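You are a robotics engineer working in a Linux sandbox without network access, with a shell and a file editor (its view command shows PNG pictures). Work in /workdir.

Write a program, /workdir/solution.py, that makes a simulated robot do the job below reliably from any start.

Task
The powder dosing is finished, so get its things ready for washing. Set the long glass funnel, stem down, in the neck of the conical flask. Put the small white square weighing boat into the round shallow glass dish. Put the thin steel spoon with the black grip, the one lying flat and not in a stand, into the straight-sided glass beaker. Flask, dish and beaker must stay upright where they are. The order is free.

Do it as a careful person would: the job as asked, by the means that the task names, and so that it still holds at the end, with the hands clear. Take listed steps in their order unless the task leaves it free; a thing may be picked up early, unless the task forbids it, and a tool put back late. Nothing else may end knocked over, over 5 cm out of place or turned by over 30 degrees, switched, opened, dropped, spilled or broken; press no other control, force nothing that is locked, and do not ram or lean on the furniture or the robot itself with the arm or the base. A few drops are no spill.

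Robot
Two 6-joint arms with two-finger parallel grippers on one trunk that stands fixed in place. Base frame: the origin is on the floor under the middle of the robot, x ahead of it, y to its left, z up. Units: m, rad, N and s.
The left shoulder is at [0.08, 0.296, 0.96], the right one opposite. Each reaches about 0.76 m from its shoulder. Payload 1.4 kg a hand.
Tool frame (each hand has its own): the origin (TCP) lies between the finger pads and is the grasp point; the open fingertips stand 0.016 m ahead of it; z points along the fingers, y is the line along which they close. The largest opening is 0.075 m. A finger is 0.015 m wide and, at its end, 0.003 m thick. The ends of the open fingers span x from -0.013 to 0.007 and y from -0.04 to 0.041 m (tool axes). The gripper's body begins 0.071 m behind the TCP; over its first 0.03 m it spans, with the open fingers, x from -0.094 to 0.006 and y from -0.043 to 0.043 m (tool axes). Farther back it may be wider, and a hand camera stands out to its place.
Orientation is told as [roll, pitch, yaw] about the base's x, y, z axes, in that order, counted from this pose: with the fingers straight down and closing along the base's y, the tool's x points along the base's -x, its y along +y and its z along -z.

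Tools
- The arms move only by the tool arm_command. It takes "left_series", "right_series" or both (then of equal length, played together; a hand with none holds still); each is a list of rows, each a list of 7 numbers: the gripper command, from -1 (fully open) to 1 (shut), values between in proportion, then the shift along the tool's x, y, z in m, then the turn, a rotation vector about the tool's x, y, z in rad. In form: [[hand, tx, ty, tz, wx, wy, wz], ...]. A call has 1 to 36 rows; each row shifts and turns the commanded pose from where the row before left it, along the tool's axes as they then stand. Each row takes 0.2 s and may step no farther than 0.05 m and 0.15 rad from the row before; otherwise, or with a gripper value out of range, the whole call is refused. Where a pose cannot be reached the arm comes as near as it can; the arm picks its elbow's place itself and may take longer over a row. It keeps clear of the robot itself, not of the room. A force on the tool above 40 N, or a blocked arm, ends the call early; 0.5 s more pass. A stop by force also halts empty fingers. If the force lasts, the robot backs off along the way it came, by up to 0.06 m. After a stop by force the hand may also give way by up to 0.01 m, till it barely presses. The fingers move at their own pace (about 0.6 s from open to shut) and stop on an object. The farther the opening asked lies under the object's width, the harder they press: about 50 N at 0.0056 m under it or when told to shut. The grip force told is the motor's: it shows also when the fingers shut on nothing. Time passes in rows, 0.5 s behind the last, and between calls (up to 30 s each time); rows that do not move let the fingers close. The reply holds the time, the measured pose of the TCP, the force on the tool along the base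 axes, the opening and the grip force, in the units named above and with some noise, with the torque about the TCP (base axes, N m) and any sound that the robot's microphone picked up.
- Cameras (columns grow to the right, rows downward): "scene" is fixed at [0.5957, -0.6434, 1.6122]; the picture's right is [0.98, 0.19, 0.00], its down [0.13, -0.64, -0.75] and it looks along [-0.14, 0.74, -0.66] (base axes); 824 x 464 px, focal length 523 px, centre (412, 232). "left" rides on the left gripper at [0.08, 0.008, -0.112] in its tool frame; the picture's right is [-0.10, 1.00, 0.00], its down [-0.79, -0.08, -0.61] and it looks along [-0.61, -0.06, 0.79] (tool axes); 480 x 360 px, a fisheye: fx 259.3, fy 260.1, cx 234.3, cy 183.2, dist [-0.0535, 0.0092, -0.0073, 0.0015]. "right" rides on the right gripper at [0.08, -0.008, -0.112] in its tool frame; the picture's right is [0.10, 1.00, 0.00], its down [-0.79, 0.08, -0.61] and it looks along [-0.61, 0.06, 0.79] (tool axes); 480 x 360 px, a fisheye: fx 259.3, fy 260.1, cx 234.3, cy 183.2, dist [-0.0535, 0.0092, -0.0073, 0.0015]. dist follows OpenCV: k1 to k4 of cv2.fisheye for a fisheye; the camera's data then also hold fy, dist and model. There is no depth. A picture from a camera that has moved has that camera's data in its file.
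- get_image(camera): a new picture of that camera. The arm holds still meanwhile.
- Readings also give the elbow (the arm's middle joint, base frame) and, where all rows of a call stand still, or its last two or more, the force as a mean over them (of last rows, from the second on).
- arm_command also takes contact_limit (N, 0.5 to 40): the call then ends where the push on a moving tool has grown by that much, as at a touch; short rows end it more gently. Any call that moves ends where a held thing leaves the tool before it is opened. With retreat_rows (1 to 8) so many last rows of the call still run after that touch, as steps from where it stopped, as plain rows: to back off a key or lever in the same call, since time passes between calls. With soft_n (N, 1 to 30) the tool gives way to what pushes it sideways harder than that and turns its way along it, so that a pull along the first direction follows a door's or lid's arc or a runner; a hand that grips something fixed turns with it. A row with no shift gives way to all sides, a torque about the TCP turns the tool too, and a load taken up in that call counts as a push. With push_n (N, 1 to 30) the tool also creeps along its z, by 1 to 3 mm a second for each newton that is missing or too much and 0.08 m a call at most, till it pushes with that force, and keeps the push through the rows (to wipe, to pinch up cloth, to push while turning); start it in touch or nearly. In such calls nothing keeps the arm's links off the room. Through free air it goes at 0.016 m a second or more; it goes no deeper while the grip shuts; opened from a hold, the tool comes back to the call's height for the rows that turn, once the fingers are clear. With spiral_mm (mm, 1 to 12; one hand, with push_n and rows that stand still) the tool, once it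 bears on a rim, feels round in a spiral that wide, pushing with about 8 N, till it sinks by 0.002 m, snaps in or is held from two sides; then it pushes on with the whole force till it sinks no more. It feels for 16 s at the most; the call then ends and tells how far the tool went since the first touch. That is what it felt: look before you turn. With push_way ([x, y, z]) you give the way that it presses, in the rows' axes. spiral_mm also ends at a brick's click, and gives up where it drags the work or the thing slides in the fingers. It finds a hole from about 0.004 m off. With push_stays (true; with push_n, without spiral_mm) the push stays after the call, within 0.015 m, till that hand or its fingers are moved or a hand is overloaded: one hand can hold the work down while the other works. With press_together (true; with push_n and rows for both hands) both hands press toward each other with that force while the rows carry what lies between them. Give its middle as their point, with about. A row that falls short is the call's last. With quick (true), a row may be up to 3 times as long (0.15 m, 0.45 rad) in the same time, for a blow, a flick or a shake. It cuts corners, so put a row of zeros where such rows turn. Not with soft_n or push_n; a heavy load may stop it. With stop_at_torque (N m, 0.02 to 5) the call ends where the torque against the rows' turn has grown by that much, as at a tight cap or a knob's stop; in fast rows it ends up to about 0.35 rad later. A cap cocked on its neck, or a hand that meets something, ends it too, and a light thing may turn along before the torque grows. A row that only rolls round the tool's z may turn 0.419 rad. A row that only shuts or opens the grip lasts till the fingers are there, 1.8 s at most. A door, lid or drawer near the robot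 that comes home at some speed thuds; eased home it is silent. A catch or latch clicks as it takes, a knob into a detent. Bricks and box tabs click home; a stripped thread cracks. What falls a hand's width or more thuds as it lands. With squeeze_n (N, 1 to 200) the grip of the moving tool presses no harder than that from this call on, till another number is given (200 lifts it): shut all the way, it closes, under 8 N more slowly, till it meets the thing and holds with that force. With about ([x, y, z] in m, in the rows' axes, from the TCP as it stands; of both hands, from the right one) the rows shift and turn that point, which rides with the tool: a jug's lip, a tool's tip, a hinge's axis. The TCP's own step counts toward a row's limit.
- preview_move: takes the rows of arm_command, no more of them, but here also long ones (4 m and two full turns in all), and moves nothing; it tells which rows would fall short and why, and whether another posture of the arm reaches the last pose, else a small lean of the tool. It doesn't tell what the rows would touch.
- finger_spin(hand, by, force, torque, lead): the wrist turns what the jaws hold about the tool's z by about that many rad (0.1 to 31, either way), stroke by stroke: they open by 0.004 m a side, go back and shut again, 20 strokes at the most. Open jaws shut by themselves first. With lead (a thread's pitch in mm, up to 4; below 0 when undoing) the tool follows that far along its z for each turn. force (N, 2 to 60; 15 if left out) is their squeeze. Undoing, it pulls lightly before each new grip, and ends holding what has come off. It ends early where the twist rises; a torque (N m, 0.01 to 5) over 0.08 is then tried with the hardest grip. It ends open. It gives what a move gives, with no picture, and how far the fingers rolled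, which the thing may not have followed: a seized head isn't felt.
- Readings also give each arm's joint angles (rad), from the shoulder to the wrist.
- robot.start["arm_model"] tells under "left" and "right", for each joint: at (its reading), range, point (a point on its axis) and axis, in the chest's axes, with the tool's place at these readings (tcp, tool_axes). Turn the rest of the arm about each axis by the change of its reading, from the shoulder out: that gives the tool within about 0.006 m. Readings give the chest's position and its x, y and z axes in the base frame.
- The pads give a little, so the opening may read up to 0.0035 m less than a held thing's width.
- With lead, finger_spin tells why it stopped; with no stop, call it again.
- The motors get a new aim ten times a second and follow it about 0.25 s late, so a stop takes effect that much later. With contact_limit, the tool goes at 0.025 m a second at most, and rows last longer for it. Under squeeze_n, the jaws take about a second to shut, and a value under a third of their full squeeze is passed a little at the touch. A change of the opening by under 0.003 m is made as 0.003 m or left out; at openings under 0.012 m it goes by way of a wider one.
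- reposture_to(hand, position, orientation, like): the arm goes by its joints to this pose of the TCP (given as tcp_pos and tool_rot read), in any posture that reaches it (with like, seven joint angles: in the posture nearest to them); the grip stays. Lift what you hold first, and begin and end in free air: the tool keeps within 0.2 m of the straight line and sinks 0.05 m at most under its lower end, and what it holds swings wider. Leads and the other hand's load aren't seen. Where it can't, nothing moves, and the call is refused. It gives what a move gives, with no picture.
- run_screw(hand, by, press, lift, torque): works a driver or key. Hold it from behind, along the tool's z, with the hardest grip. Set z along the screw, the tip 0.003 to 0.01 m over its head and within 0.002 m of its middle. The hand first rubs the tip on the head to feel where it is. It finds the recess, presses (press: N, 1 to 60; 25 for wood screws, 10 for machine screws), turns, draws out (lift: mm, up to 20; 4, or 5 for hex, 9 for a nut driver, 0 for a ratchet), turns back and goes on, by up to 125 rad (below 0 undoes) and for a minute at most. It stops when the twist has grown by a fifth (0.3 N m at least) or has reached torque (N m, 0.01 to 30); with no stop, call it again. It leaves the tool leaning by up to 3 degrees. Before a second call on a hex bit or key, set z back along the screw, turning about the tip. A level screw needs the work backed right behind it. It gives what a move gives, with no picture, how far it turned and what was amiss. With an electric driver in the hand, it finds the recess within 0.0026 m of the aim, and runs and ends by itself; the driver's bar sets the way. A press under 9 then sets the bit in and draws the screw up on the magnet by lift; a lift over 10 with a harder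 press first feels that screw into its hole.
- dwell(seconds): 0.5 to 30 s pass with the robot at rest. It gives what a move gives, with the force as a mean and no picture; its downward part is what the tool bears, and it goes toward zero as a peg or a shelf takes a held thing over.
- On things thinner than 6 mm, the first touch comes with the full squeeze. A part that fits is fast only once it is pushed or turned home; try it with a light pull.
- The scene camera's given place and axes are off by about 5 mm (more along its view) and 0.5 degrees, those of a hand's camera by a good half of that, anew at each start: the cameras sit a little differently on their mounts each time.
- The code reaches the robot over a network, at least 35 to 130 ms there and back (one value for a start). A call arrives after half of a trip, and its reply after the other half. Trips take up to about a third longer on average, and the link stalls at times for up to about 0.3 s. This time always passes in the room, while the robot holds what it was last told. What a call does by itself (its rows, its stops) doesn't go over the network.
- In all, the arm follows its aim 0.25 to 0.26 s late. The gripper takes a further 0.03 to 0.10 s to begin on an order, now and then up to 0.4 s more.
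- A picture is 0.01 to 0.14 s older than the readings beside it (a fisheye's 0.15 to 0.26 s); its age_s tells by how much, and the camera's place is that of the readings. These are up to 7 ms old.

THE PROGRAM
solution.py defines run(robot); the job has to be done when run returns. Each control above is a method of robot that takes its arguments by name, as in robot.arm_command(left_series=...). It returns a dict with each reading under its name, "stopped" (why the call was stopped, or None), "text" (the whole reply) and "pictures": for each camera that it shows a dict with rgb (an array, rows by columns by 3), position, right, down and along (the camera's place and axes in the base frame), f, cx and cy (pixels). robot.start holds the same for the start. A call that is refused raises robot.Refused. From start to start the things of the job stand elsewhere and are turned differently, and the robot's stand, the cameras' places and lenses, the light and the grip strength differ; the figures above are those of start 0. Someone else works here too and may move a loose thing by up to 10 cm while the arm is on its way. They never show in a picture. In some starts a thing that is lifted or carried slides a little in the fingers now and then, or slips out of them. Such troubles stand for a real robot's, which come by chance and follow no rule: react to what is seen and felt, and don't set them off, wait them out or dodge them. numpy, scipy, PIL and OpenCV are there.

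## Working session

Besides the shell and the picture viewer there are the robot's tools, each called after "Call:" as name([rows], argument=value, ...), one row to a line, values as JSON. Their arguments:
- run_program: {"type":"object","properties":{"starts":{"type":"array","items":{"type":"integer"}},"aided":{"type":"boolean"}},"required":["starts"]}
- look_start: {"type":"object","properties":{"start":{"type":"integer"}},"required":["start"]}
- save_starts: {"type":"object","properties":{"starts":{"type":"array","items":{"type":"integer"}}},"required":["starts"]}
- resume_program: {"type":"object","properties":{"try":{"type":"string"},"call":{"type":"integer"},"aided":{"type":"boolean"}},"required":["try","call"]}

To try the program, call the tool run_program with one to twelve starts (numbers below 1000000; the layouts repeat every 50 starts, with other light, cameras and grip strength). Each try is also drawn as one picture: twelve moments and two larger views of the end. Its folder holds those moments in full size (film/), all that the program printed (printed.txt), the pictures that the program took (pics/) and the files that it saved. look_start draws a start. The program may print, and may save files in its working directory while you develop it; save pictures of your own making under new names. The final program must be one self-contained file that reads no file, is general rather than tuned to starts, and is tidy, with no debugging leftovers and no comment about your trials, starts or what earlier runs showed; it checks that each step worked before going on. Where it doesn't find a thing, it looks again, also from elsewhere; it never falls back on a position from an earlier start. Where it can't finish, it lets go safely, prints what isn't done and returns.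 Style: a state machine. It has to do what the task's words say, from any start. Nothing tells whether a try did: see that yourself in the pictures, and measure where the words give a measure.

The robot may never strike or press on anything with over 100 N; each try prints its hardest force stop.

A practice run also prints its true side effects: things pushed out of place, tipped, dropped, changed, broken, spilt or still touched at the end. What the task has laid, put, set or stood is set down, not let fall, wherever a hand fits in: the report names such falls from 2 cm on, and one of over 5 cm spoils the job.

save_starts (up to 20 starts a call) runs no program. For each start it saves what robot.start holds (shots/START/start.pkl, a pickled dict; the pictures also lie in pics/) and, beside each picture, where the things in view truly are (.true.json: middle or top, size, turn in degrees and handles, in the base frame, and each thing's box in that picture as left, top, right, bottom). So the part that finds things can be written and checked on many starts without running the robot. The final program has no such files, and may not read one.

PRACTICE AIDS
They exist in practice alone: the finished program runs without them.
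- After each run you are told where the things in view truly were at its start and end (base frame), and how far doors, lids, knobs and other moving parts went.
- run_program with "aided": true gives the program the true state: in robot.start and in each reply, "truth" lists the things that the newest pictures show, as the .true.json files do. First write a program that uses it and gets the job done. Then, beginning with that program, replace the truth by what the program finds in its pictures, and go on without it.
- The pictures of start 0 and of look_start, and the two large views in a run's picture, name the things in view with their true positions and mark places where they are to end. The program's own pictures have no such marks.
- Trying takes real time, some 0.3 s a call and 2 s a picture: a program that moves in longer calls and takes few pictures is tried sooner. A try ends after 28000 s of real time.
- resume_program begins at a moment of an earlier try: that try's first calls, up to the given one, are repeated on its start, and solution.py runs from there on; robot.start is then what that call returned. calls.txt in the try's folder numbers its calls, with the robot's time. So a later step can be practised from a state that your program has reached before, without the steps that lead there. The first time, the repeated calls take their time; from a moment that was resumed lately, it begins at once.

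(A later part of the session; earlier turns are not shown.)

```bash
cd /workdir; wc -l parts/*.py; cat parts/p5_task.py
```

```text
   87 parts/p0_head.py
   83 parts/p1_robot.py
  364 parts/p2_vision.py
  342 parts/p3_world.py
  287 parts/p4_plan.py
  486 parts/p5_task.py
 1649 total
# ------------------------------------------------------------------------------------ moving

class Driver:
    """Moves the arms to true poses and takes the pictures."""

    LAG = np.array([0.17, 0.55, 0.4, 0.4, 0.25, 0.25]) * DEG      # how far friction keeps each joint behind its aim

    def __init__(self, robot, world, planner):
        self.robot, self.world, self.planner = robot, world, planner

    def look(self, *cameras):
        return self.world.study({camera: self.robot.get_image(camera=camera)["pictures"][camera] for camera in cameras})

    def send(self, arm, steps, **options):
        rows = [[float(arm.grip), *map(float, step)] for step in steps]
        reply = self.robot.arm_command(**{arm.hand + "_series": rows}, **options)
        for each in self.world.arms.values():
            each.read(reply)
        for thing in self.world.things.values():
            if thing.holder is arm:
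                thing.loosen(SLIP[thing.name] * min(len(rows) / 60, 0.5))
        if reply["stopped"]:
            arm.lead = np.zeros(6)
            raise Trouble(f"the {arm.hand} arm stopped: {reply['stopped']}")

    def play(self, arm, path, pace=1.0, rest=2):
        """Runs along a path of joint angles, easing in and out and leading by the joints' lag."""
        def steps_along(joints):
            poses = links(arm.hand, np.array(joints))[3]
            shift, axes = compose(inverse(pick_one(poses, slice(-1))), pick_one(poses, slice(1, None)))
            return np.hstack([shift, turn_of(axes)])

        effort = np.linalg.norm(steps_along(path).reshape(-1, 2, 3), axis=-1) / [0.028, 0.085]
        progress = np.r_[0, np.cumsum(effort.max(1) + 1e-9)]
        share = np.linspace(0, 1, int(1.3 * progress[-1] / pace) + 2)
        times = (share - 0.6 * np.sin(2 * np.pi * share) / (2 * np.pi)) * progress[-1]
        path = np.stack([np.interp(times, progress, angles) for angles in path.T], -1)
        aims = [path[0] + arm.lead]
        for joints, move in zip(path[1:], np.diff(path, axis=0)):
            arm.lead = np.clip(arm.lead + 1.5 * move, -self.LAG, self.LAG)
            aims.append(joints + arm.lead)
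        steps = steps_along(aims + aims[-1:] * rest)
        for part in np.array_split(steps, (len(steps) - 1) // 36 + 1):
            self.send(arm, part)

    def follow(self, arm, path, pace=1.0, rest=2):
        """Plays a path and tells whether the hand got on; if it is held up, it stops pushing."""
        self.play(arm, path, pace, rest)
        start, here, goal = links(arm.hand, np.array([path[0], arm.joints, path[-1]]))[3][0]
        short, come = np.linalg.norm([goal - here, here - start], axis=1)
        held_up = short > 0.03 or short > 0.007 and come < 0.2 * short
        PRINT("   short", round(1000 * short), round(1000 * come), "HELD" * int(held_up))
        if held_up:
            self.play(arm, np.linspace(path[-1], arm.joints, 5), pace)
        if held_up and short > 0.016:
            raise Trouble(f"the {arm.hand} arm is held up")
        return not held_up

    def join(self, arm, path):
        """The path, eased so that it begins where the arm is."""
        return path + np.linspace(1, 0, len(path))[:, None] * (arm.joints - path[0])

    def travel(self, arm, pose, pace=1.0):
        """Goes to a pose by any free path."""
        joints, room = arm.solve(pose)
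        if room < -0.003:
            raise Trouble(f"the {arm.hand} arm does not reach")
        path = self.planner.route(arm, joints)
        halt = max(np.flatnonzero(path[:, 2] > 0.8), default=0)
        if halt > 3 and joints[2] < 0.7:              # an elbow that overshoots its straight position stays locked
            self.follow(arm, path[:halt + 1], pace)
            path = self.join(arm, path[halt:])
        self.follow(arm, path, pace)

    def glide(self, arm, pose, pace=0.4):
        """Goes straight to a pose near by; tells whether the hand got on."""
        poses = twisted(arm.pose(), np.linspace(0, 1, 9)[:, None] * twist_between(arm.pose(), pose))
        return self.follow(arm, self.join(arm, np.clip(arm.solve(poses)[0], JOINT_LOW, JOINT_HIGH)), pace, 3)

    def miss(self, arm, pose, point):
        """How far a point that rides with the tool is from where this pose would put it."""
        return apply(arm.pose()[1] - pose[1], point) + arm.pose()[0] - pose[0]

    def settle(self, arm, pose, point=np.zeros(3), within=0.0015):
        """Glides to a pose, and again while a point that rides with the tool is not there and nothing is in the way."""
        for _ in range(3):
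            askew = np.linalg.norm(twist_between(arm.pose(), pose)[3:])
            there = np.linalg.norm(self.miss(arm, pose, point) / within) <= 1 and askew <= 1.5 * DEG
            if there or not self.glide(arm, pose):
                return

    def open_to(self, arm, opening):
        arm.grip = 1 - 2 * opening / OPEN
        self.send(arm, np.zeros((2, 6)))

    def shut(self, arm, force):
        arm.grip = 1.0
        self.send(arm, np.zeros((8, 6)), squeeze_n=force)

    def park(self, arm):
        """Takes an empty hand out of the way and opens it."""
        pose = np.array([0.3, 0.3 * SIDE[arm.hand], 1.12]), tool_axes(0.0, 35 * DEG)
        if np.linalg.norm(arm.pose()[0] - pose[0]) > 0.04:
            self.travel(arm, pose)
        if arm.grip > -1:
            self.open_to(arm, OPEN)


# ----------------------------------------------------------------------------- state machine

SQUEEZE = {"boat": 3, "spoon": 25, "funnel": 25}
INSIDE = {"boat": (0.018, 0.018), "spoon": (0.04, 0.035), "funnel": (0.05, 0.018)}      # radius and height of lower ends
VIEWPOINTS = ((0.40, 0.30, 1.09, 0, 25), (0.46, 0.15, 1.11, -20, 30), (0.46, 0.05, 1.11, -30, 38),
              (0.36, 0.38, 1.08, 15, 20), (0.34, 0.12, 1.07, -25, 15))        # x, y, z, yaw, tilt of the left hand
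GRASPS, SETBACKS, CARRIES = 10, 14, 5                         # the most for each thing; for each grasp


class State(enum.Enum):
    RAISE = "lift the hands over the bench"
    SURVEY = "find all things"
    CHOOSE = "pick the next thing, the hand and the grip"
    PREPARE = "set the other hand to watch the vessel"
    APPROACH = "bring the hand over the thing"
    GRASP = "take hold of the thing"
    LIFT = "lift the thing"
    CARRY = "bring the thing over its vessel"
    ALIGN = "line the thing up with the vessel's mouth"
    LOWER = "lower the thing in"
    RELEASE = "let go and draw back"
    CHECK = "see that the thing is in"
    LAY_DOWN = "lay the thing on the bench for a new grip"
    RECOVER = "get clear after a step that failed"
    FINISH = "check the whole job"
    DONE = "nothing more to do"


class Task:
    """Each state has a method of the same name that returns the next state or raises Trouble."""

    def __init__(self, robot):
        self.robot, self.world = robot, World(robot)
        self.planner = Planner(self.world)
        self.driver = Driver(robot, self.world, self.planner)
        self.done, self.failures = set(), []
        self.grasps, self.setbacks, self.carries = collections.Counter(), collections.Counter(), 0
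        self.thing = self.vessel = self.arm = self.helper = None      # the work in hand
        self.part = self.grip = self.way = None                       # its plan; with no way, it is only laid anew
        self.posted, self.posts = False, []                           # whether the helper watches, and from where it did

    def run(self):
        state = State.RAISE
        while state is not State.DONE:
            try:
                STEP_NOTE(self, state)
                state = getattr(self, "do_" + state.name.lower())()
            except (Trouble, self.robot.Refused, np.linalg.LinAlgError) as trouble:
                print(f"Could not {state.value}: {trouble}")
                PRINT("TROUBLE", trouble)
                self.failures.append(state)
                self.setbacks[self.thing] += 1
                state = State.RECOVER if self.setbacks[self.thing] < SETBACKS + 6 else State.DONE
        for name, vessel in VESSEL.items():
            print(f"The {name} is in the {vessel}." if name in self.done else
                  f"NOT DONE: the {name} has not been seen in the {vessel}.")

    # What the states share.

    def watch(self, thing, *cameras):
        """Looks till the thing shows at rest, or has twice not shown."""
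        unseen = 0
        for _ in range(10):
            before = thing.pose()
            self.driver.look(*cameras)
            unseen += not thing.seen()
            if unseen == 2 or thing.seen() and not differs(before, thing.pose(), 0.005, 4 * DEG):
                return

    def cameras(self):
        """The cameras that face the vessel, the best first."""
        return [self.helper.hand] * self.posted + ["scene", self.arm.hand]

    def holding(self):
        return self.arm.grip == 1 and self.arm.opening > 0.6 * WIDTH[self.part]

    def check_hold(self):
        if not self.holding():
            raise Trouble(f"the {self.thing.name} has left the fingers")

    def grasp_pose(self):
        return compose(self.thing.pose(), self.grip)

    def lowered(self, depth):
        grip = inverse(self.thing.seat()) if self.thing.holder is self.arm else self.grip
        return lowering(self.thing.name, grip, self.vessel.pose()[0], self.way, depth)

    def low_end(self):
        """The held thing's lower end, in the tool frame."""
        return compose(self.thing.seat(), (-LOW_END[self.thing.name] * UP, np.eye(3)))[0]

    def is_in(self, thing):
        """Whether the newest pictures show a thing standing with its lower end down in its vessel."""
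        vessel = self.world.things[VESSEL[thing.name]]
        if not (thing.seen() and vessel.known):
            return False
        end = compose(thing.pose(), (-LOW_END[thing.name] * UP, np.eye(3)))[0] - vessel.pose()[0]
        radius, height = INSIDE[thing.name]
        return thing.pose()[1][2, 2] > 0.65 and end[2] < height and np.hypot(*end[:2]) < radius

    def post_helper(self, farthest, *poses):
        """Brings the free hand to where it sees the vessel's mouth from the side, clear of the
        working hand's way through these poses and into the vessel."""
        arm, last = self.arm, self.lowered(1)
        stops = [arm.solve(pose)[0] for pose in (*poses, self.lowered(0), last, withdrawn(self.thing.name, last))]
        postures = np.vstack([arm.joints] + [np.linspace(a, b, 3) for a, b in itertools.pairwise(stops)])
        mouth = self.vessel.pose()[0] + (PROFILES[self.vessel.name][-1].imag + 0.02) * UP
        swept = np.vstack(arm.balls(postures, OPEN))
        pose = self.planner.lookout(self.helper, mouth, last[1][:, 1], swept, self.posts, farthest)
        if pose is not None:
            self.posts.append(pose[0])
            self.driver.travel(self.helper, pose)
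            self.posted = True

    def park_helper(self):
        self.posted = False
        self.driver.park(self.helper)

    def park_both(self):
        self.posted = False
        stuck = self.failures.count(State.RECOVER) % 2 == 1           # then the other arm may be in the way
        for arm in sorted(self.world.arms.values(), key=lambda arm: (arm is self.arm) != stuck):
            self.driver.park(arm)

    # The states.

    def do_raise(self):
        pictures = self.robot.start["pictures"]
        self.world.study({"scene": pictures["scene"]})
        for arm in self.world.arms.values():
            self.world.calibrate_mount(arm, pictures[arm.hand])
            position = arm.pose()[0]
            if position[2] < 1.0:
                self.driver.glide(arm, shifted(arm.pose(), (1.0 - position[2]) * UP), 1.0)
            high = [(np.array([0.3, 0.3 * SIDE[arm.hand], z]), tool_axes(0.0, tilt * DEG))
                    for z, tilt in ((1.05, 15), (1.12, 35))]
            self.driver.follow(arm, np.vstack([np.linspace(a, b, 8) for a, b in itertools.pairwise(
                [arm.joints] + [arm.solve(pose)[0] for pose in high])]))
        return State.SURVEY

    def do_survey(self):
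        things = self.world.things.values()
        self.driver.look("scene", *SIDE)
        for (x, y, z, yaw, tilt), arm in itertools.product(VIEWPOINTS, self.world.arms.values()):
            if not any(thing.sought for thing in things):
                break
            side = SIDE[arm.hand]
            pose = np.array([x, y * side, z]), tool_axes(yaw * side * DEG, tilt * DEG)
            self.driver.park(self.planner.other(arm))
            if self.planner.margin(arm, pose, OPEN) > 0.01:
                self.driver.travel(arm, pose)
                self.driver.look(arm.hand, "scene")
        for thing in things:
            thing.sought = not thing.known
        return State.CHOOSE

    def do_choose(self):
        self.done.update(name for name in VESSEL if self.is_in(self.world.things[name]))
        self.park_both()
        for name in VESSEL:
            thing, vessel = self.world.things[name], self.world.things[VESSEL[name]]
            located = thing.known and vessel.known and (thing.holder is None or thing.seen())
            if name in self.done or not located or self.grasps[thing] >= GRASPS or self.setbacks[thing] >= SETBACKS:
                continue
            (margin, arm, self.grip, self.way), self.part = self.planner.taking(name, thing.pose()), name
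            PRINT(name, margin, arm and arm.hand)
            if margin < ENOUGH and thing.fallen and name in STEM:
                other = self.planner.relaying(thing)
                PRINT("relay", other[0], other[2] and other[2][0], other[2] and compose(thing.pose(), other[2])[1][:, 2])
                if other[0] > margin + ENOUGH:
                    (margin, arm, self.grip), self.part, self.way = other, STEM[name], None
            if margin > -ENOUGH:
                self.grasps[thing] += 1
                self.thing, self.vessel, self.arm, self.helper = thing, vessel, arm, self.planner.other(arm)
                return State.APPROACH if self.way is None else State.PREPARE
        return State.FINISH

    def do_prepare(self):
        self.carries, self.posts = 0, []
        scene, = self.driver.look("scene")
        self.thing.backdrop = scene.gray, scene.usable
        if self.thing.name != "boat":
            self.post_helper(0.45, above(self.grasp_pose(), 0.09), self.grasp_pose())
            self.driver.look(self.helper.hand)
        return State.APPROACH

    def do_approach(self):
        arm, thing = self.arm, self.thing
        wide, planned = WIDE[self.part], self.grasp_pose()
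        thing.witnesses.discard(arm.hand)
        for height in (0.09, 0.035):
            pose = above(self.grasp_pose(), height)
            if height > 0.05 and self.planner.margin(arm, pose, wide) < 0.01:
                continue
            if height < 0.05 or self.planner.margin(arm, pose, OPEN) < 0.015:
                self.driver.open_to(arm, wide)
            self.driver.travel(arm, pose)
            self.watch(thing, "scene", arm.hand)
            if not thing.seen():
                thing.lose()
                raise Trouble(f"the {thing.name} is not there")
            if differs(planned, self.grasp_pose(), 0.025, 10 * DEG):
                return State.CHOOSE
        if arm.hand not in thing.witnesses and self.setbacks[thing] < 4:
            thing.sought, thing.witnesses = True, set()
            raise Trouble(f"the {thing.name} does not show under the hand")
        return State.GRASP

    def do_grasp(self):
        arm, thing = self.arm, self.thing
        if self.planner.grasping(arm, thing.name, self.part, self.grasp_pose()) < -2 * ENOUGH:
            return State.CHOOSE
        for share in (0.5, 0.1):
            planned = self.grasp_pose()
            self.driver.glide(arm, twisted(planned, share * twist_between(planned, above(planned))))
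            self.watch(thing, arm.hand)
            if not thing.seen():
                self.driver.look("scene", arm.hand)
            if thing.missed() or differs(planned, self.grasp_pose(), 0.01, 8 * DEG):
                raise Trouble(f"the {thing.name} is not between the fingers")
        self.driver.settle(arm, self.grasp_pose(), FINGERTIP)
        self.driver.shut(arm, SQUEEZE[thing.name])
        if not self.holding() or arm.opening > WIDTH[self.part] + 0.003:
            raise Trouble(f"the fingers did not close on the {thing.name} as planned")
        thing.attach(arm, squared(self.part, compose(inverse(arm.pose()), thing.pose())),
                     spread([0.002, 0.0008, 0.002], np.array([1.5, 2, 1.5]) * DEG))
        return State.LIFT

    def do_lift(self):
        self.driver.glide(self.arm, above(self.arm.pose(), 0.02))
        self.check_hold()
        return State.CARRY

    def do_carry(self):
        arm, name, grip = self.arm, self.thing.name, inverse(self.thing.seat())
        self.carries += 1
        if self.way is None or self.carries > CARRIES or self.setbacks[self.thing] >= SETBACKS:
            return State.LAY_DOWN
        worth, margin, self.way = self.planner.placing(arm, name, grip)
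        if self.posted and self.planner.placing(arm, name, grip, NOBODY)[0] > worth + ENOUGH:
            self.park_helper()
            _, margin, self.way = self.planner.placing(arm, name, grip)
        PRINT(margin, self.way)
        if margin < -ENOUGH:
            return State.LAY_DOWN
        pose = shifted(self.lowered(0), 0.025 * UP)
        if name == "boat" or arm.solve(pose)[1] < 0.003:
            pose = shifted(self.lowered(0), 0.01 * UP)
        self.driver.travel(arm, pose, 0.8)
        return State.ALIGN

    def do_align(self):
        arm, thing, vessel = self.arm, self.thing, self.vessel
        planned = self.lowered(0)
        if not self.posted and (thing.name != "boat" or self.carries > 1):
            self.post_helper(0.6)
        for _ in range(5):
            self.check_hold()
            self.watch(vessel, *self.cameras())
            for each in [vessel] + [thing] * (thing.name != "boat"):
                if each.missed() or not each.seen() and self.carries < 3:       # out of all sight, it goes by the grip
                    raise Trouble(f"the {each.name} does not show")
            if arm.solve(self.lowered(0))[1] < 0.005:
                self.way = self.planner.placing(arm, thing.name, inverse(thing.seat()))[2]
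            aim = self.lowered(0)
            if differs(planned, aim, 0.03, 8 * DEG):
                return State.CARRY
            off = self.driver.miss(arm, aim, self.low_end())
            if np.hypot(*off[:2]) < 0.004 and abs(off[2]) < 0.015 and not differs(aim, arm.pose(), 0.02, 3 * DEG):
                return State.LOWER
            self.driver.settle(arm, aim, self.low_end(), np.array([0.002, 0.002, 0.006]))
        raise Trouble(f"the {thing.name} does not come to rest over the {vessel.name}")

    def do_lower(self):
        arm, name = self.arm, self.thing.name
        for depth in {"boat": (0.75,), "spoon": (0.4, 0.85), "funnel": (0.2, 0.55, 0.9)}[name]:
            self.driver.glide(arm, self.lowered(depth))
            self.check_hold()
            planned = self.vessel.pose()
            self.driver.look(self.helper.hand if self.posted else arm.hand)
            if differs(planned, self.vessel.pose(), 0.008, np.pi):
                raise Trouble(f"the {self.vessel.name} has moved")
        self.driver.settle(arm, self.lowered(1), self.low_end(), np.array([0.002, 0.002, 0.003]))
        return State.RELEASE

    def do_release(self):
        arm, thing, name = self.arm, self.thing, self.thing.name
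        seat = compose(inverse(self.vessel.pose()), compose(self.lowered(1), thing.seat()))
        if name == "funnel":
            thing.attach(self.vessel, ((FUNNEL_STEM + 0.004) * UP, np.eye(3)),
                         spread([0.006, 0.006, 0.003], [4 * DEG, 4 * DEG, 0]))
        elif name == "spoon":
            thing.attach(self.vessel, shifted(seat, -0.004 * UP), spread([0.005, 0.005, 0.003], 12 * DEG), -0.05)
        else:
            thing.attach(self.vessel, (np.r_[seat[0][:2], 0.004], spin(2, yaw_of(seat))),
                         spread([0.005, 0.005, 0.001], [0, 0, 6 * DEG]))
        for opening in (0.013, 0.017, 0.021, 0.025, 0.029) if name == "funnel" else ():
            self.driver.open_to(arm, opening)              # the cone sinks between the fingers step by step
        self.driver.open_to(arm, LOOSE[name])
        self.driver.glide(arm, withdrawn(name, arm.pose()))
        return State.CHECK

    def do_check(self):
        thing = self.thing
        self.driver.look(*self.cameras())
        if not self.is_in(thing):
            self.park_both()
            thing.loosen(2 * thing.doubt)
            self.driver.look("scene", *SIDE)
        PRINT(thing.sightings, thing.seat()[0])
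        if not self.is_in(thing):
            thing.sought = thing.fallen = True
            raise Trouble(f"the {thing.name} does not show in the {self.vessel.name}")
        return State.CHOOSE

    def do_lay_down(self):
        arm, thing = self.arm, self.thing
        self.park_helper()
        self.driver.look("scene", self.helper.hand)
        _, margin, pose = self.planner.laying(arm, thing.name, self.part, inverse(thing.seat()))
        PRINT(margin, pose[0], pose[1][:, 2])
        if margin < -2 * ENOUGH:
            raise Trouble(f"no free place for the {thing.name}")
        self.driver.travel(arm, above(pose), 0.8)
        self.driver.settle(arm, pose, FINGERTIP, 0.003)
        self.driver.open_to(arm, WIDE[self.part])
        thing.lose()
        thing.fallen = True
        self.driver.glide(arm, above(arm.pose(), 0.06))
        return State.SURVEY

    def do_recover(self):
        arm, thing, failed = self.arm, self.thing, self.failures[-1]
        if failed in (State.RECOVER, State.LAY_DOWN):                 # what seems to be in the way may be elsewhere
            self.driver.look("scene", *SIDE)
        if self.failures[-3:] == [State.RECOVER] * 3:
            low = min(self.world.arms.values(), key=lambda each: each.pose()[0][2])
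            self.driver.glide(low, above(low.pose(), 0.03))
        if arm is not None and thing.holder is arm:
            self.driver.shut(arm, SQUEEZE[thing.name])
            if self.holding():
                if failed is State.LOWER:
                    self.driver.glide(arm, shifted(arm.pose(), (self.lowered(0)[0][2] - arm.pose()[0][2]) * UP))
                self.park_helper()
                return State.CARRY
            if failed in (State.ALIGN, State.LOWER):
                return State.RELEASE
            thing.lose()
        if failed in (State.GRASP, State.LIFT, State.CARRY, State.LAY_DOWN):
            thing.fallen = True
            self.driver.open_to(arm, WIDE[self.part])
            if arm.pose()[0][2] < BENCH + 0.08:
                self.driver.glide(arm, above(arm.pose()))
        self.park_both()
        return State.SURVEY

    def do_finish(self):
        self.park_both()
        self.driver.look("scene", *SIDE)
        placed_things = [self.world.things[name] for name in sorted(self.done)]
        for thing in placed_things:
            thing.sought = thing.missed()
        if any(thing.sought for thing in placed_things):
            self.driver.look("scene", *SIDE)
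        for thing in placed_things:
            if thing.seen() and not self.is_in(thing):
                self.done.remove(thing.name)
                raise Trouble(f"the {thing.name} is no longer in the {VESSEL[thing.name]}")
        self.done.update(name for name in VESSEL if self.is_in(self.world.things[name]))
        return State.DONE


def run(robot):
    Task(robot).run()


def PRINT(*a): pass
def STEP_NOTE(*a): pass
```

```bash
cd /workdir; cat parts/p4_plan.py
```

```text
# ---------------------------------------------------------------------------------- planning

PROFILES = {                                  # shells about each thing's z: radius + 1j * height
    "beaker": np.array([0.036, 0.036 + 0.095j]),
    "flask": np.array([0.042, 0.042 + 0.01j, 0.0165 + 0.107j, 0.0175 + 0.145j]),
    "dish": np.array([0.044, 0.044 + 0.014j]),
    "funnel": np.array([0.004 - 0.142j, 0.004, 0.045 + 0.094j, 0.094j]),
    "spoon": np.array([0.006 - 0.112j, 0.003 - 0.014j, 0.02 - 0.013j, 0.02 + 0.013j, 0.013j]),
    "boat": np.array([0.03, 0.03 + 0.01j, 0.01j])}
LOAD_BALLS = {
    "funnel": np.vstack([beads([0, 0, -0.138, 0.004], [0, 0, 0, 0.005], 11),
                         beads([0, 0, 0.02, 0.013], [0, 0, 0.065, 0.03], 3),
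                         np.c_[ring(0.037, 0.087, 10, LINE)[0], np.full(10, 0.009)]]),
    "spoon": np.vstack([beads([0, 0, -0.106, 0.006], [0, 0, -0.025, 0.004], 7), [[0, 0, 0, 0.016]]]),
    "boat": np.c_[ring(0.024, 0.005, 8, LINE)[0], np.full(8, 0.005)]}
WIDTH = {"boat": 0.045, "spoon": 0.032, "rod": 0.0014, "funnel": 0.0095}    # of the parts that are gripped
WIDE = {"boat": 0.07, "spoon": 0.052, "rod": 0.022, "funnel": 0.036}        # opening on the way to them
LOOSE = {"boat": 0.054, "spoon": 0.05, "funnel": 0.05}                      # and after letting go
STEM = {"spoon": "rod", "funnel": "funnel"}                                 # the parts that are round
FINGERTIP = np.array([0.006, 0, 0.018])
STEM_GRIP = 0.014                             # below the funnel's cone
LOW_END = {"boat": 0.0, "spoon": SPOON_LENGTH, "funnel": FUNNEL_STEM}
ENOUGH, PLENTY = 0.002, 0.02                  # margins of reach and clearance
NOBODY = np.zeros((0, 4))                     # no balls of another arm to keep clear of


class Trouble(Exception):
    """A step could not be done, or did not work."""


def pick_one(poses, index):
    return poses[0][index], poses[1][index]


def worth_of(margin):
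    """The last millimetres of a margin count most."""
    return margin - 3 * np.maximum(0.008 - margin, 0)


def grid(*ranges):
    return [values.ravel() for values in np.meshgrid(*ranges)]


def grips(name):
    """Ways to take a thing: tool poses in its frame, and what each costs over the best way."""
    if name == "boat":
        side, tilt = grid(np.arange(4) * 90, np.arange(20, 53, 4))
        axes = tool_axes(side * DEG, tilt * DEG)
        return (0.002 * UP - axes @ FINGERTIP, axes), 1e-4 * np.abs(tilt - 30)
    if name == "spoon":
        skew, roll, tilt = grid((-8, 0, 8), (-14, -7, 0, 7, 14), np.arange(3, 37, 3))
        axes = spin(0, skew * DEG) @ spin(2, roll * DEG) @ spin(1, (90 - tilt) * DEG)
        tips = np.stack([SPOON_GRIP[0] - 0.0035 - 0.0004 * np.abs(roll), 0 * tilt, 0.0003 * tilt], -1)
        return (tips - axes @ FINGERTIP, axes), 1e-4 * (np.abs(tilt - 15) + 5 * np.abs(roll) + 4 * np.abs(skew))
    roll, tilt = grid(np.arange(-45, 46, 15), np.arange(5, 31, 5))
    axes = spin(2, roll * DEG) @ spin(1, (90 - tilt) * DEG)
    return (-STEM_GRIP * UP - axes @ [-0.002, 0, 0.003], axes), 1e-4 * (np.abs(tilt - 15) + 0.7 * np.abs(roll))


def stem_grips(name):
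    """Ways to take a fallen spoon by its rod or a funnel by its stem, each from all sides: tool
    poses [way, side] in the thing's frame, and their costs."""
    places, tilts, depth = {"spoon": ((-0.04, -0.052, -0.064), np.arange(-40, 41, 20), 0.01),
                            "funnel": ((-0.017, -0.032, -0.047), (6, 14, 22, 30), 0.004)}[name]
    ways = np.array([way for way in itertools.product(places, tilts, (0, 180)) if way[1] >= 0 or way[2]])
    place, tilt, flip = ways.T[..., None]
    axes = spin(2, np.arange(0, 360, 15) * DEG) @ spin(0, flip * DEG) @ spin(1, (90 - tilt) * DEG)
    return (place[..., None] * UP - axes @ [-0.002, 0, depth], axes), 0.1 * (places[0] - place)


def roll_of(grip):
    """From which side, about the thing's z, the fingers come."""
    return np.arctan2(grip[1][1, 2], grip[1][0, 2])


def squared(part, seat):
    """A thing's pose in the tool frame once the closing fingers have centred and aligned it."""
    across = unit(seat[1][1] * [1, 1, 0]) if part in STEM.values() else np.rint(seat[1][1])
    return seat[0] * [1, 0, 1], turn(np.cross(seat[1] @ across, [0, 1, 0])) @ seat[1]


def above(grasp, height=0.035):
    """A pose from which the hand looks at a thing and goes down to it."""
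    return shifted(grasp, height * UP - 0.025 * grasp[1][..., 2])


def lowering(name, grip, vessel, way, depth):
    """Tool poses that hold a thing over (depth 0) or down in (depth 1) its vessel.

    way holds the fingers' heading, how far the thing's top leans that way, and how much the
    last pose is eased (0 to 1) for an arm that is short of room."""
    heading, lean, ease, depth = np.broadcast_arrays(*np.moveaxis(way, -1, 0), depth)
    if name == "funnel":                                              # it turns about the middle of the neck
        lean = lean * (1 - 0.8 * depth)
        ahead, height = 0 * depth, FLASK_HEIGHT - 0.01 + 0 * depth
        along = (1 - depth) * (FUNNEL_STEM + 0.022) + depth * (STEM_GRIP + 0.023)
    elif name == "spoon":                                             # the grip has to end inside the rim
        ahead, along = -depth * (0.012 + 0.032 * np.sin(lean)), SPOON_LENGTH + 0 * depth
        height = (1 - depth) * (BEAKER_HEIGHT + 0.02) + depth * (0.008 + 0.008 * ease)
    else:
        ahead, along, height = -0.006 * ease, 0 * depth, 0.0075 - 0.02 * np.sin(lean) + 0.03 * (1 - depth)
    facing = spin(2, heading)
    axes = facing @ spin(1, lean) @ spin(2, -roll_of(grip))
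    position = vessel + ahead[..., None] * facing[..., 0] + height[..., None] * UP + along[..., None] * axes[..., 2]
    return compose((position, axes), grip)


def withdrawn(name, pose):
    """Where the hand goes when it has let go."""
    back, up = {"boat": (0.02, 0.045), "spoon": (0.06, 0.02), "funnel": (0.07, 0.015)}[name]
    way = pose[1][..., 2] if name == "boat" else unit(pose[1][..., 2] * [1, 1, 0])
    return shifted(pose, up * UP - back * way)


class Planner:
    """Finds poses and paths that the arms reach and that touch nothing."""

    def __init__(self, world):
        self.world = world

    def other(self, arm):
        return next(other for other in self.world.arms.values() if other is not arm)

    def load_of(self, arm):
        return next(((thing.name, thing.seat()) for thing in self.world.things.values() if thing.holder is arm), None)

    def clearance(self, arm, joints, opening, load=None, work=(), others=None, beyond=0.01):
        """The least gap at each posture. The fingers and the load may come near the things named in work."""
        balls, tool = arm.balls(joints, opening), arm.frames(joints)[3]
        leeway = 0.014 * bool(work) * (np.linalg.norm(balls[..., :3] - tool[0][..., None, :], axis=-1) < 0.055)
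        own = balls.shape[-2]
        if load:
            balls = np.concatenate([balls, placed(compose(tool, load[1]), LOAD_BALLS[load[0]])], -2)
        points = balls[..., :3]
        gaps = points[..., 2] - BENCH + bool(work) * (np.arange(balls.shape[-2]) >= own)
        gaps[..., :own] += leeway
        free_to = np.full(gaps.shape, 0.585)          # the bench is taken to be free only up to the job's things
        for thing in self.world.things.values():
            if not thing.known:
                continue
            profile, (position, axes) = PROFILES[thing.name], thing.bed if thing.holder else thing.pose()
            far = max((position[0] + axes[0, 2] * profile.imag + profile.real * np.hypot(*axes[0, :2]))) + 0.025
            free_to = np.maximum(free_to, far - 1.2 * np.maximum(np.abs(points[..., 1] - position[1]) - 0.05, 0))
            if work[:1] == (thing.name,) or isinstance(thing.holder, Arm):
                continue
            position, axes = thing.pose()
            count = own if thing.name in work else None
            local = (points[..., :count, :] - position) @ axes
            flat = (np.hypot(local[..., 0], local[..., 1]) + 1j * local[..., 2])[..., None] - profile[:-1]
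            steps = np.diff(profile)
            apart = np.abs(flat - np.clip((flat / steps).real, 0, 1) * steps).min(-1)
            gaps[..., :count] = np.minimum(gaps[..., :count], apart + (leeway if count else 0))
        gaps = np.minimum(gaps, free_to + beyond - points[..., 0])
        if others is None:
            others = self.other(arm).balls(self.other(arm).joints, OPEN)
        flat = points.reshape(-1, 3)
        for ball in others[(np.abs(others[:, :3] - np.clip(others[:, :3], flat.min(0), flat.max(0))) < 0.1).all(1)]:
            gaps = np.minimum(gaps, np.linalg.norm(points - ball[:3], axis=-1) - ball[3] - 0.015)
        return (gaps - balls[..., 3]).min(-1)

    def margin(self, arm, poses, opening, load=None, work=(), others=None):
        """The lesser of reach and clearance at each tool pose, up to PLENTY."""
        joints, room = arm.solve(poses)
        room = np.array(np.minimum(room, PLENTY))
        near = room > -0.005
        if near.any():
            room[near] = np.minimum(room[near], self.clearance(arm, joints[near], opening, load, work, others))
        return room

    def placing(self, arm, name, grip, others=None):
        """The best way to put a thing, held so, into its vessel: worth, margin and way."""
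        vessel = self.world.things[VESSEL[name]].pose()[0]
        straight = np.arctan2(*(vessel - arm_root(arm.hand))[1::-1])
        leans = np.array({"boat": [0, -5], "spoon": [19, 16, 22], "funnel": [0, -5, -10, -15]}[name])
        swing, lean, ease = grid(np.arange(-60, 61, 10), leans, [0] if name == "funnel" else [0, 0.5, 1])
        ways, work = np.stack([straight + swing * DEG, lean * DEG, ease], -1), (name, VESSEL[name])
        last = lowering(name, grip, vessel, ways, 1)
        margin = np.minimum(*(self.margin(arm, pose, LOOSE[name], None, work, others)
                              for pose in (last, withdrawn(name, last))))
        cost = 4e-5 * np.abs(swing) + 4e-4 * np.abs(lean - leans[0]) + 0.005 * ease
        best = np.argsort(cost - worth_of(margin))[:20]
        poses = lowering(name, grip, vessel, ways[best, None], np.array([0, 0.4, 0.8, 1]))
        margin = np.minimum(margin[best], self.margin(arm, poses, WIDTH[name], (name, inverse(grip)), work, others).min(1))
        worth = worth_of(margin) - cost[best]
        return worth.max(), margin[worth.argmax()], ways[best[worth.argmax()]]

    def grasping(self, arm, name, part, grasps, others=None):
        """The margin of grasps on the way down and while the fingers close."""
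        stages = [(above(grasps), WIDE[part])] + [(grasps, opening) for opening in np.linspace(WIDE[part], WIDTH[part], 3)]
        return np.min([self.margin(arm, poses, opening, None, (name,), others) for poses, opening in stages], 0)

    def taking(self, name, pose):
        """The best hand and grip for taking a thing and putting it into its vessel: margin, arm, grip, way."""
        ways, costs = grips(name)
        grasps, best = compose(pose, ways), (-np.inf, -np.inf, None, None, None)
        for arm in self.world.arms.values():
            margins = self.grasping(arm, name, name, grasps, NOBODY)
            worths = worth_of(margins) - 0.002 * np.abs(arm.solve(grasps)[0][:, 5])
            for k in np.argsort(costs - worths):
                if worths[k] - costs[k] > best[0] and margins[k] > -0.005:
                    grip = inverse(squared(name, inverse(pick_one(ways, k))))
                    worth, margin, way = self.placing(arm, name, grip, NOBODY)
                    worth = min(worths[k], worth) + 0.1 * (worths[k] + worth - 2 * PLENTY) - costs[k]
                    if worth > best[0]:
                        best = worth, min(margins[k], margin), arm, pick_one(ways, k), way
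        return best[1:]

    def laying(self, arm, name, part, grip, others=None, floor=-np.inf):
        """The best place to lay a thing, held so, for a new grip: worth (if over floor), margin and tool pose."""
        here = self.world.things[name].pose()[0]
        x, y, yaw = grid((0.41, 0.45, 0.49), np.clip(here[1], -0.3, 0.3) + np.arange(-0.16, 0.17, 0.04),
                         np.arange(-120, 121, 15) * DEG)
        places = resting(POSTURES[name][0], x + LOW_END[name] * np.maximum(np.cos(yaw), 0), y, yaw)
        poses = compose(shifted(places, (0.004 if part == "rod" else 0.002) * UP),
                        compose((np.zeros(3), spin(2, -roll_of(grip))), grip))
        margin = np.minimum(*(self.margin(arm, each, WIDE[part], (name, inverse(grip)), (name,), others)
                              for each in (poses, above(poses))))
        worths = worth_of(margin) - 0.008 * np.abs(yaw) - 0.02 * np.linalg.norm(places[0] - here, axis=1)
        best = floor, -np.inf, None
        for k in np.argsort(-worths)[:5]:
            if worths[k] > best[0]:
                worth = worths[k] + np.clip(self.taking(name, pick_one(places, k))[0] - 0.012, -0.02, 0)
                if worth > best[0]:
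                    best = worth, margin[k], pick_one(poses, k)
        return best

    def relaying(self, thing):
        """The best hand and grip for taking a fallen spoon or funnel only to lay it anew: margin, arm, grip."""
        name, part = thing.name, STEM[thing.name]
        ways, costs = stem_grips(name)
        grasps, best = compose(thing.pose(), ways), (-np.inf, -np.inf, None, None)
        for arm in self.world.arms.values():
            lowest = (placed(grasps, hand_balls(arm.hand, WIDE[part])) @ [0, 0, 1, -1]).min(-1)
            margins = np.where(lowest > BENCH - 0.001, self.grasping(arm, name, part, grasps, NOBODY), -1)
            worths = worth_of(margins) - costs - 0.008 * np.abs(grasps[1][..., 2, 1])
            for way in np.argsort(-worths.max(1)):
                k = way, worths[way].argmax()
                if margins[k] > -ENOUGH and worths[k] + PLENTY > best[0]:
                    worth, margin, pose = self.laying(arm, name, part, pick_one(ways, k), NOBODY, best[0] - worths[k])
                    if pose is not None:
                        best = worths[k] + worth, min(margins[k], margin), arm, pick_one(ways, k)
        return best[1:]

    def lookout(self, arm, point, along, others, used, farthest):
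        """A pose from which this arm's camera sees a point from near by, if possible along a given
        line and away from the used places; or None."""
        straight = np.arctan2(*(point - arm_root(arm.hand))[1::-1])
        swing, tilt, distance = grid(np.arange(-45, 46, 15), np.arange(35, 66, 10), (0.2, 0.25, 0.3, 0.36, 0.43, 0.5, 0.58))
        axes = tool_axes(straight + swing * DEG, tilt * DEG)
        eye = point - distance[:, None] * (axes @ [-0.35, 0, 0.94])
        poses = eye - axes @ arm.mount[0], axes
        sight = point + np.linspace(0.3, 1, 12)[:, None, None] * (eye - point)
        free = (np.linalg.norm(sight[..., None, :] - others[:, :3], axis=-1) - others[:, 3]).min((0, 2))
        margin = self.margin(arm, poses, OPEN, others=others + [0, 0, 0, 0.02])
        worth = margin + 0.5 * np.minimum(free, 0.04) - 0.1 * distance + 0.015 * np.abs(unit(point - eye) @ along)
        worth -= sum(0.02 * (np.linalg.norm(poses[0] - place, axis=1) < 0.08) for place in used)
        worth = np.where((margin > 0.012) & (distance <= farthest), worth, -1)
        return pick_one(poses, worth.argmax()) if worth.max() > -1 else None

    def route(self, arm, goal):
        """A smooth path of joint angles to the goal that keeps its distance from everything."""
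        share = np.linspace(0, 1, 31)[:, None]
        line = arm.joints + share * (goal - arm.joints)
        bulges = np.hstack([6.75 * share * (1 - share) ** 2, 6.75 * share ** 2 * (1 - share)])
        load, opening = self.load_of(arm), arm.opening
        plenty, beyond = (0.024, 0.024) if load and load[0] == "boat" else (0.035, 0.01)
        ends = self.clearance(arm, line[[0, -1]], opening, load)
        wanted, least = (np.minimum(ends + slope * np.hstack([share, 1 - share]), most).min(1)
                         for slope, most in ((0.15, plenty), (0.1, 0.009)))
        lift = joints_for(arm.hand, shifted(links(arm.hand, line[[0, -1]])[3], 0.005 * UP))[0] - line[[0, -1]]
        bends, clear = np.arange(16)[:, None, None] * np.clip(lift, -0.04, 0.04), 0
        low = np.minimum(JOINT_LOW + [0.03, 0.03, 0.4, 0.03, 0.03, 0.03], line)      # the elbow stays well bent
        for sigma in (0.04, 0.1, 0.2, 0.15, 0.1, 0.06, 0.06, 0.3, 0.2, 0.15, 0.1, 0.06, 0.04, 0):
            paths = np.clip(line + bulges @ bends, low, np.maximum(JOINT_HIGH - 0.03, line))
            lack = np.maximum(wanted[1::2] - self.clearance(arm, paths[:, 1::2], opening, load, beyond=beyond), 0)
            height = links(arm.hand, paths)[3][0][..., 2].mean(1) * bool(load)          # a load is carried low
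            k = (lack.max(1) + lack.mean(1) + 0.004 * np.square(bends).sum((1, 2)) + 0.2 * height).argmin()
            path, clear = paths[k], clear + (lack[k].max() < 0.008)
            if clear == 2 or not bends[k].any() and clear:
                break
            scatter = sigma * self.world.rng.normal(size=(32, 2, 6)) * [0.6, 1, 1, 1, 0.5, 0.5]
            bends = np.vstack([bends[k] * np.linspace(0.4, 1, 4)[:, None, None], bends[k] + scatter])
        if (self.clearance(arm, path, opening, load, beyond=beyond) < least - 0.003).any():
            raise Trouble(f"no free path for the {arm.hand} arm")
        return path
```

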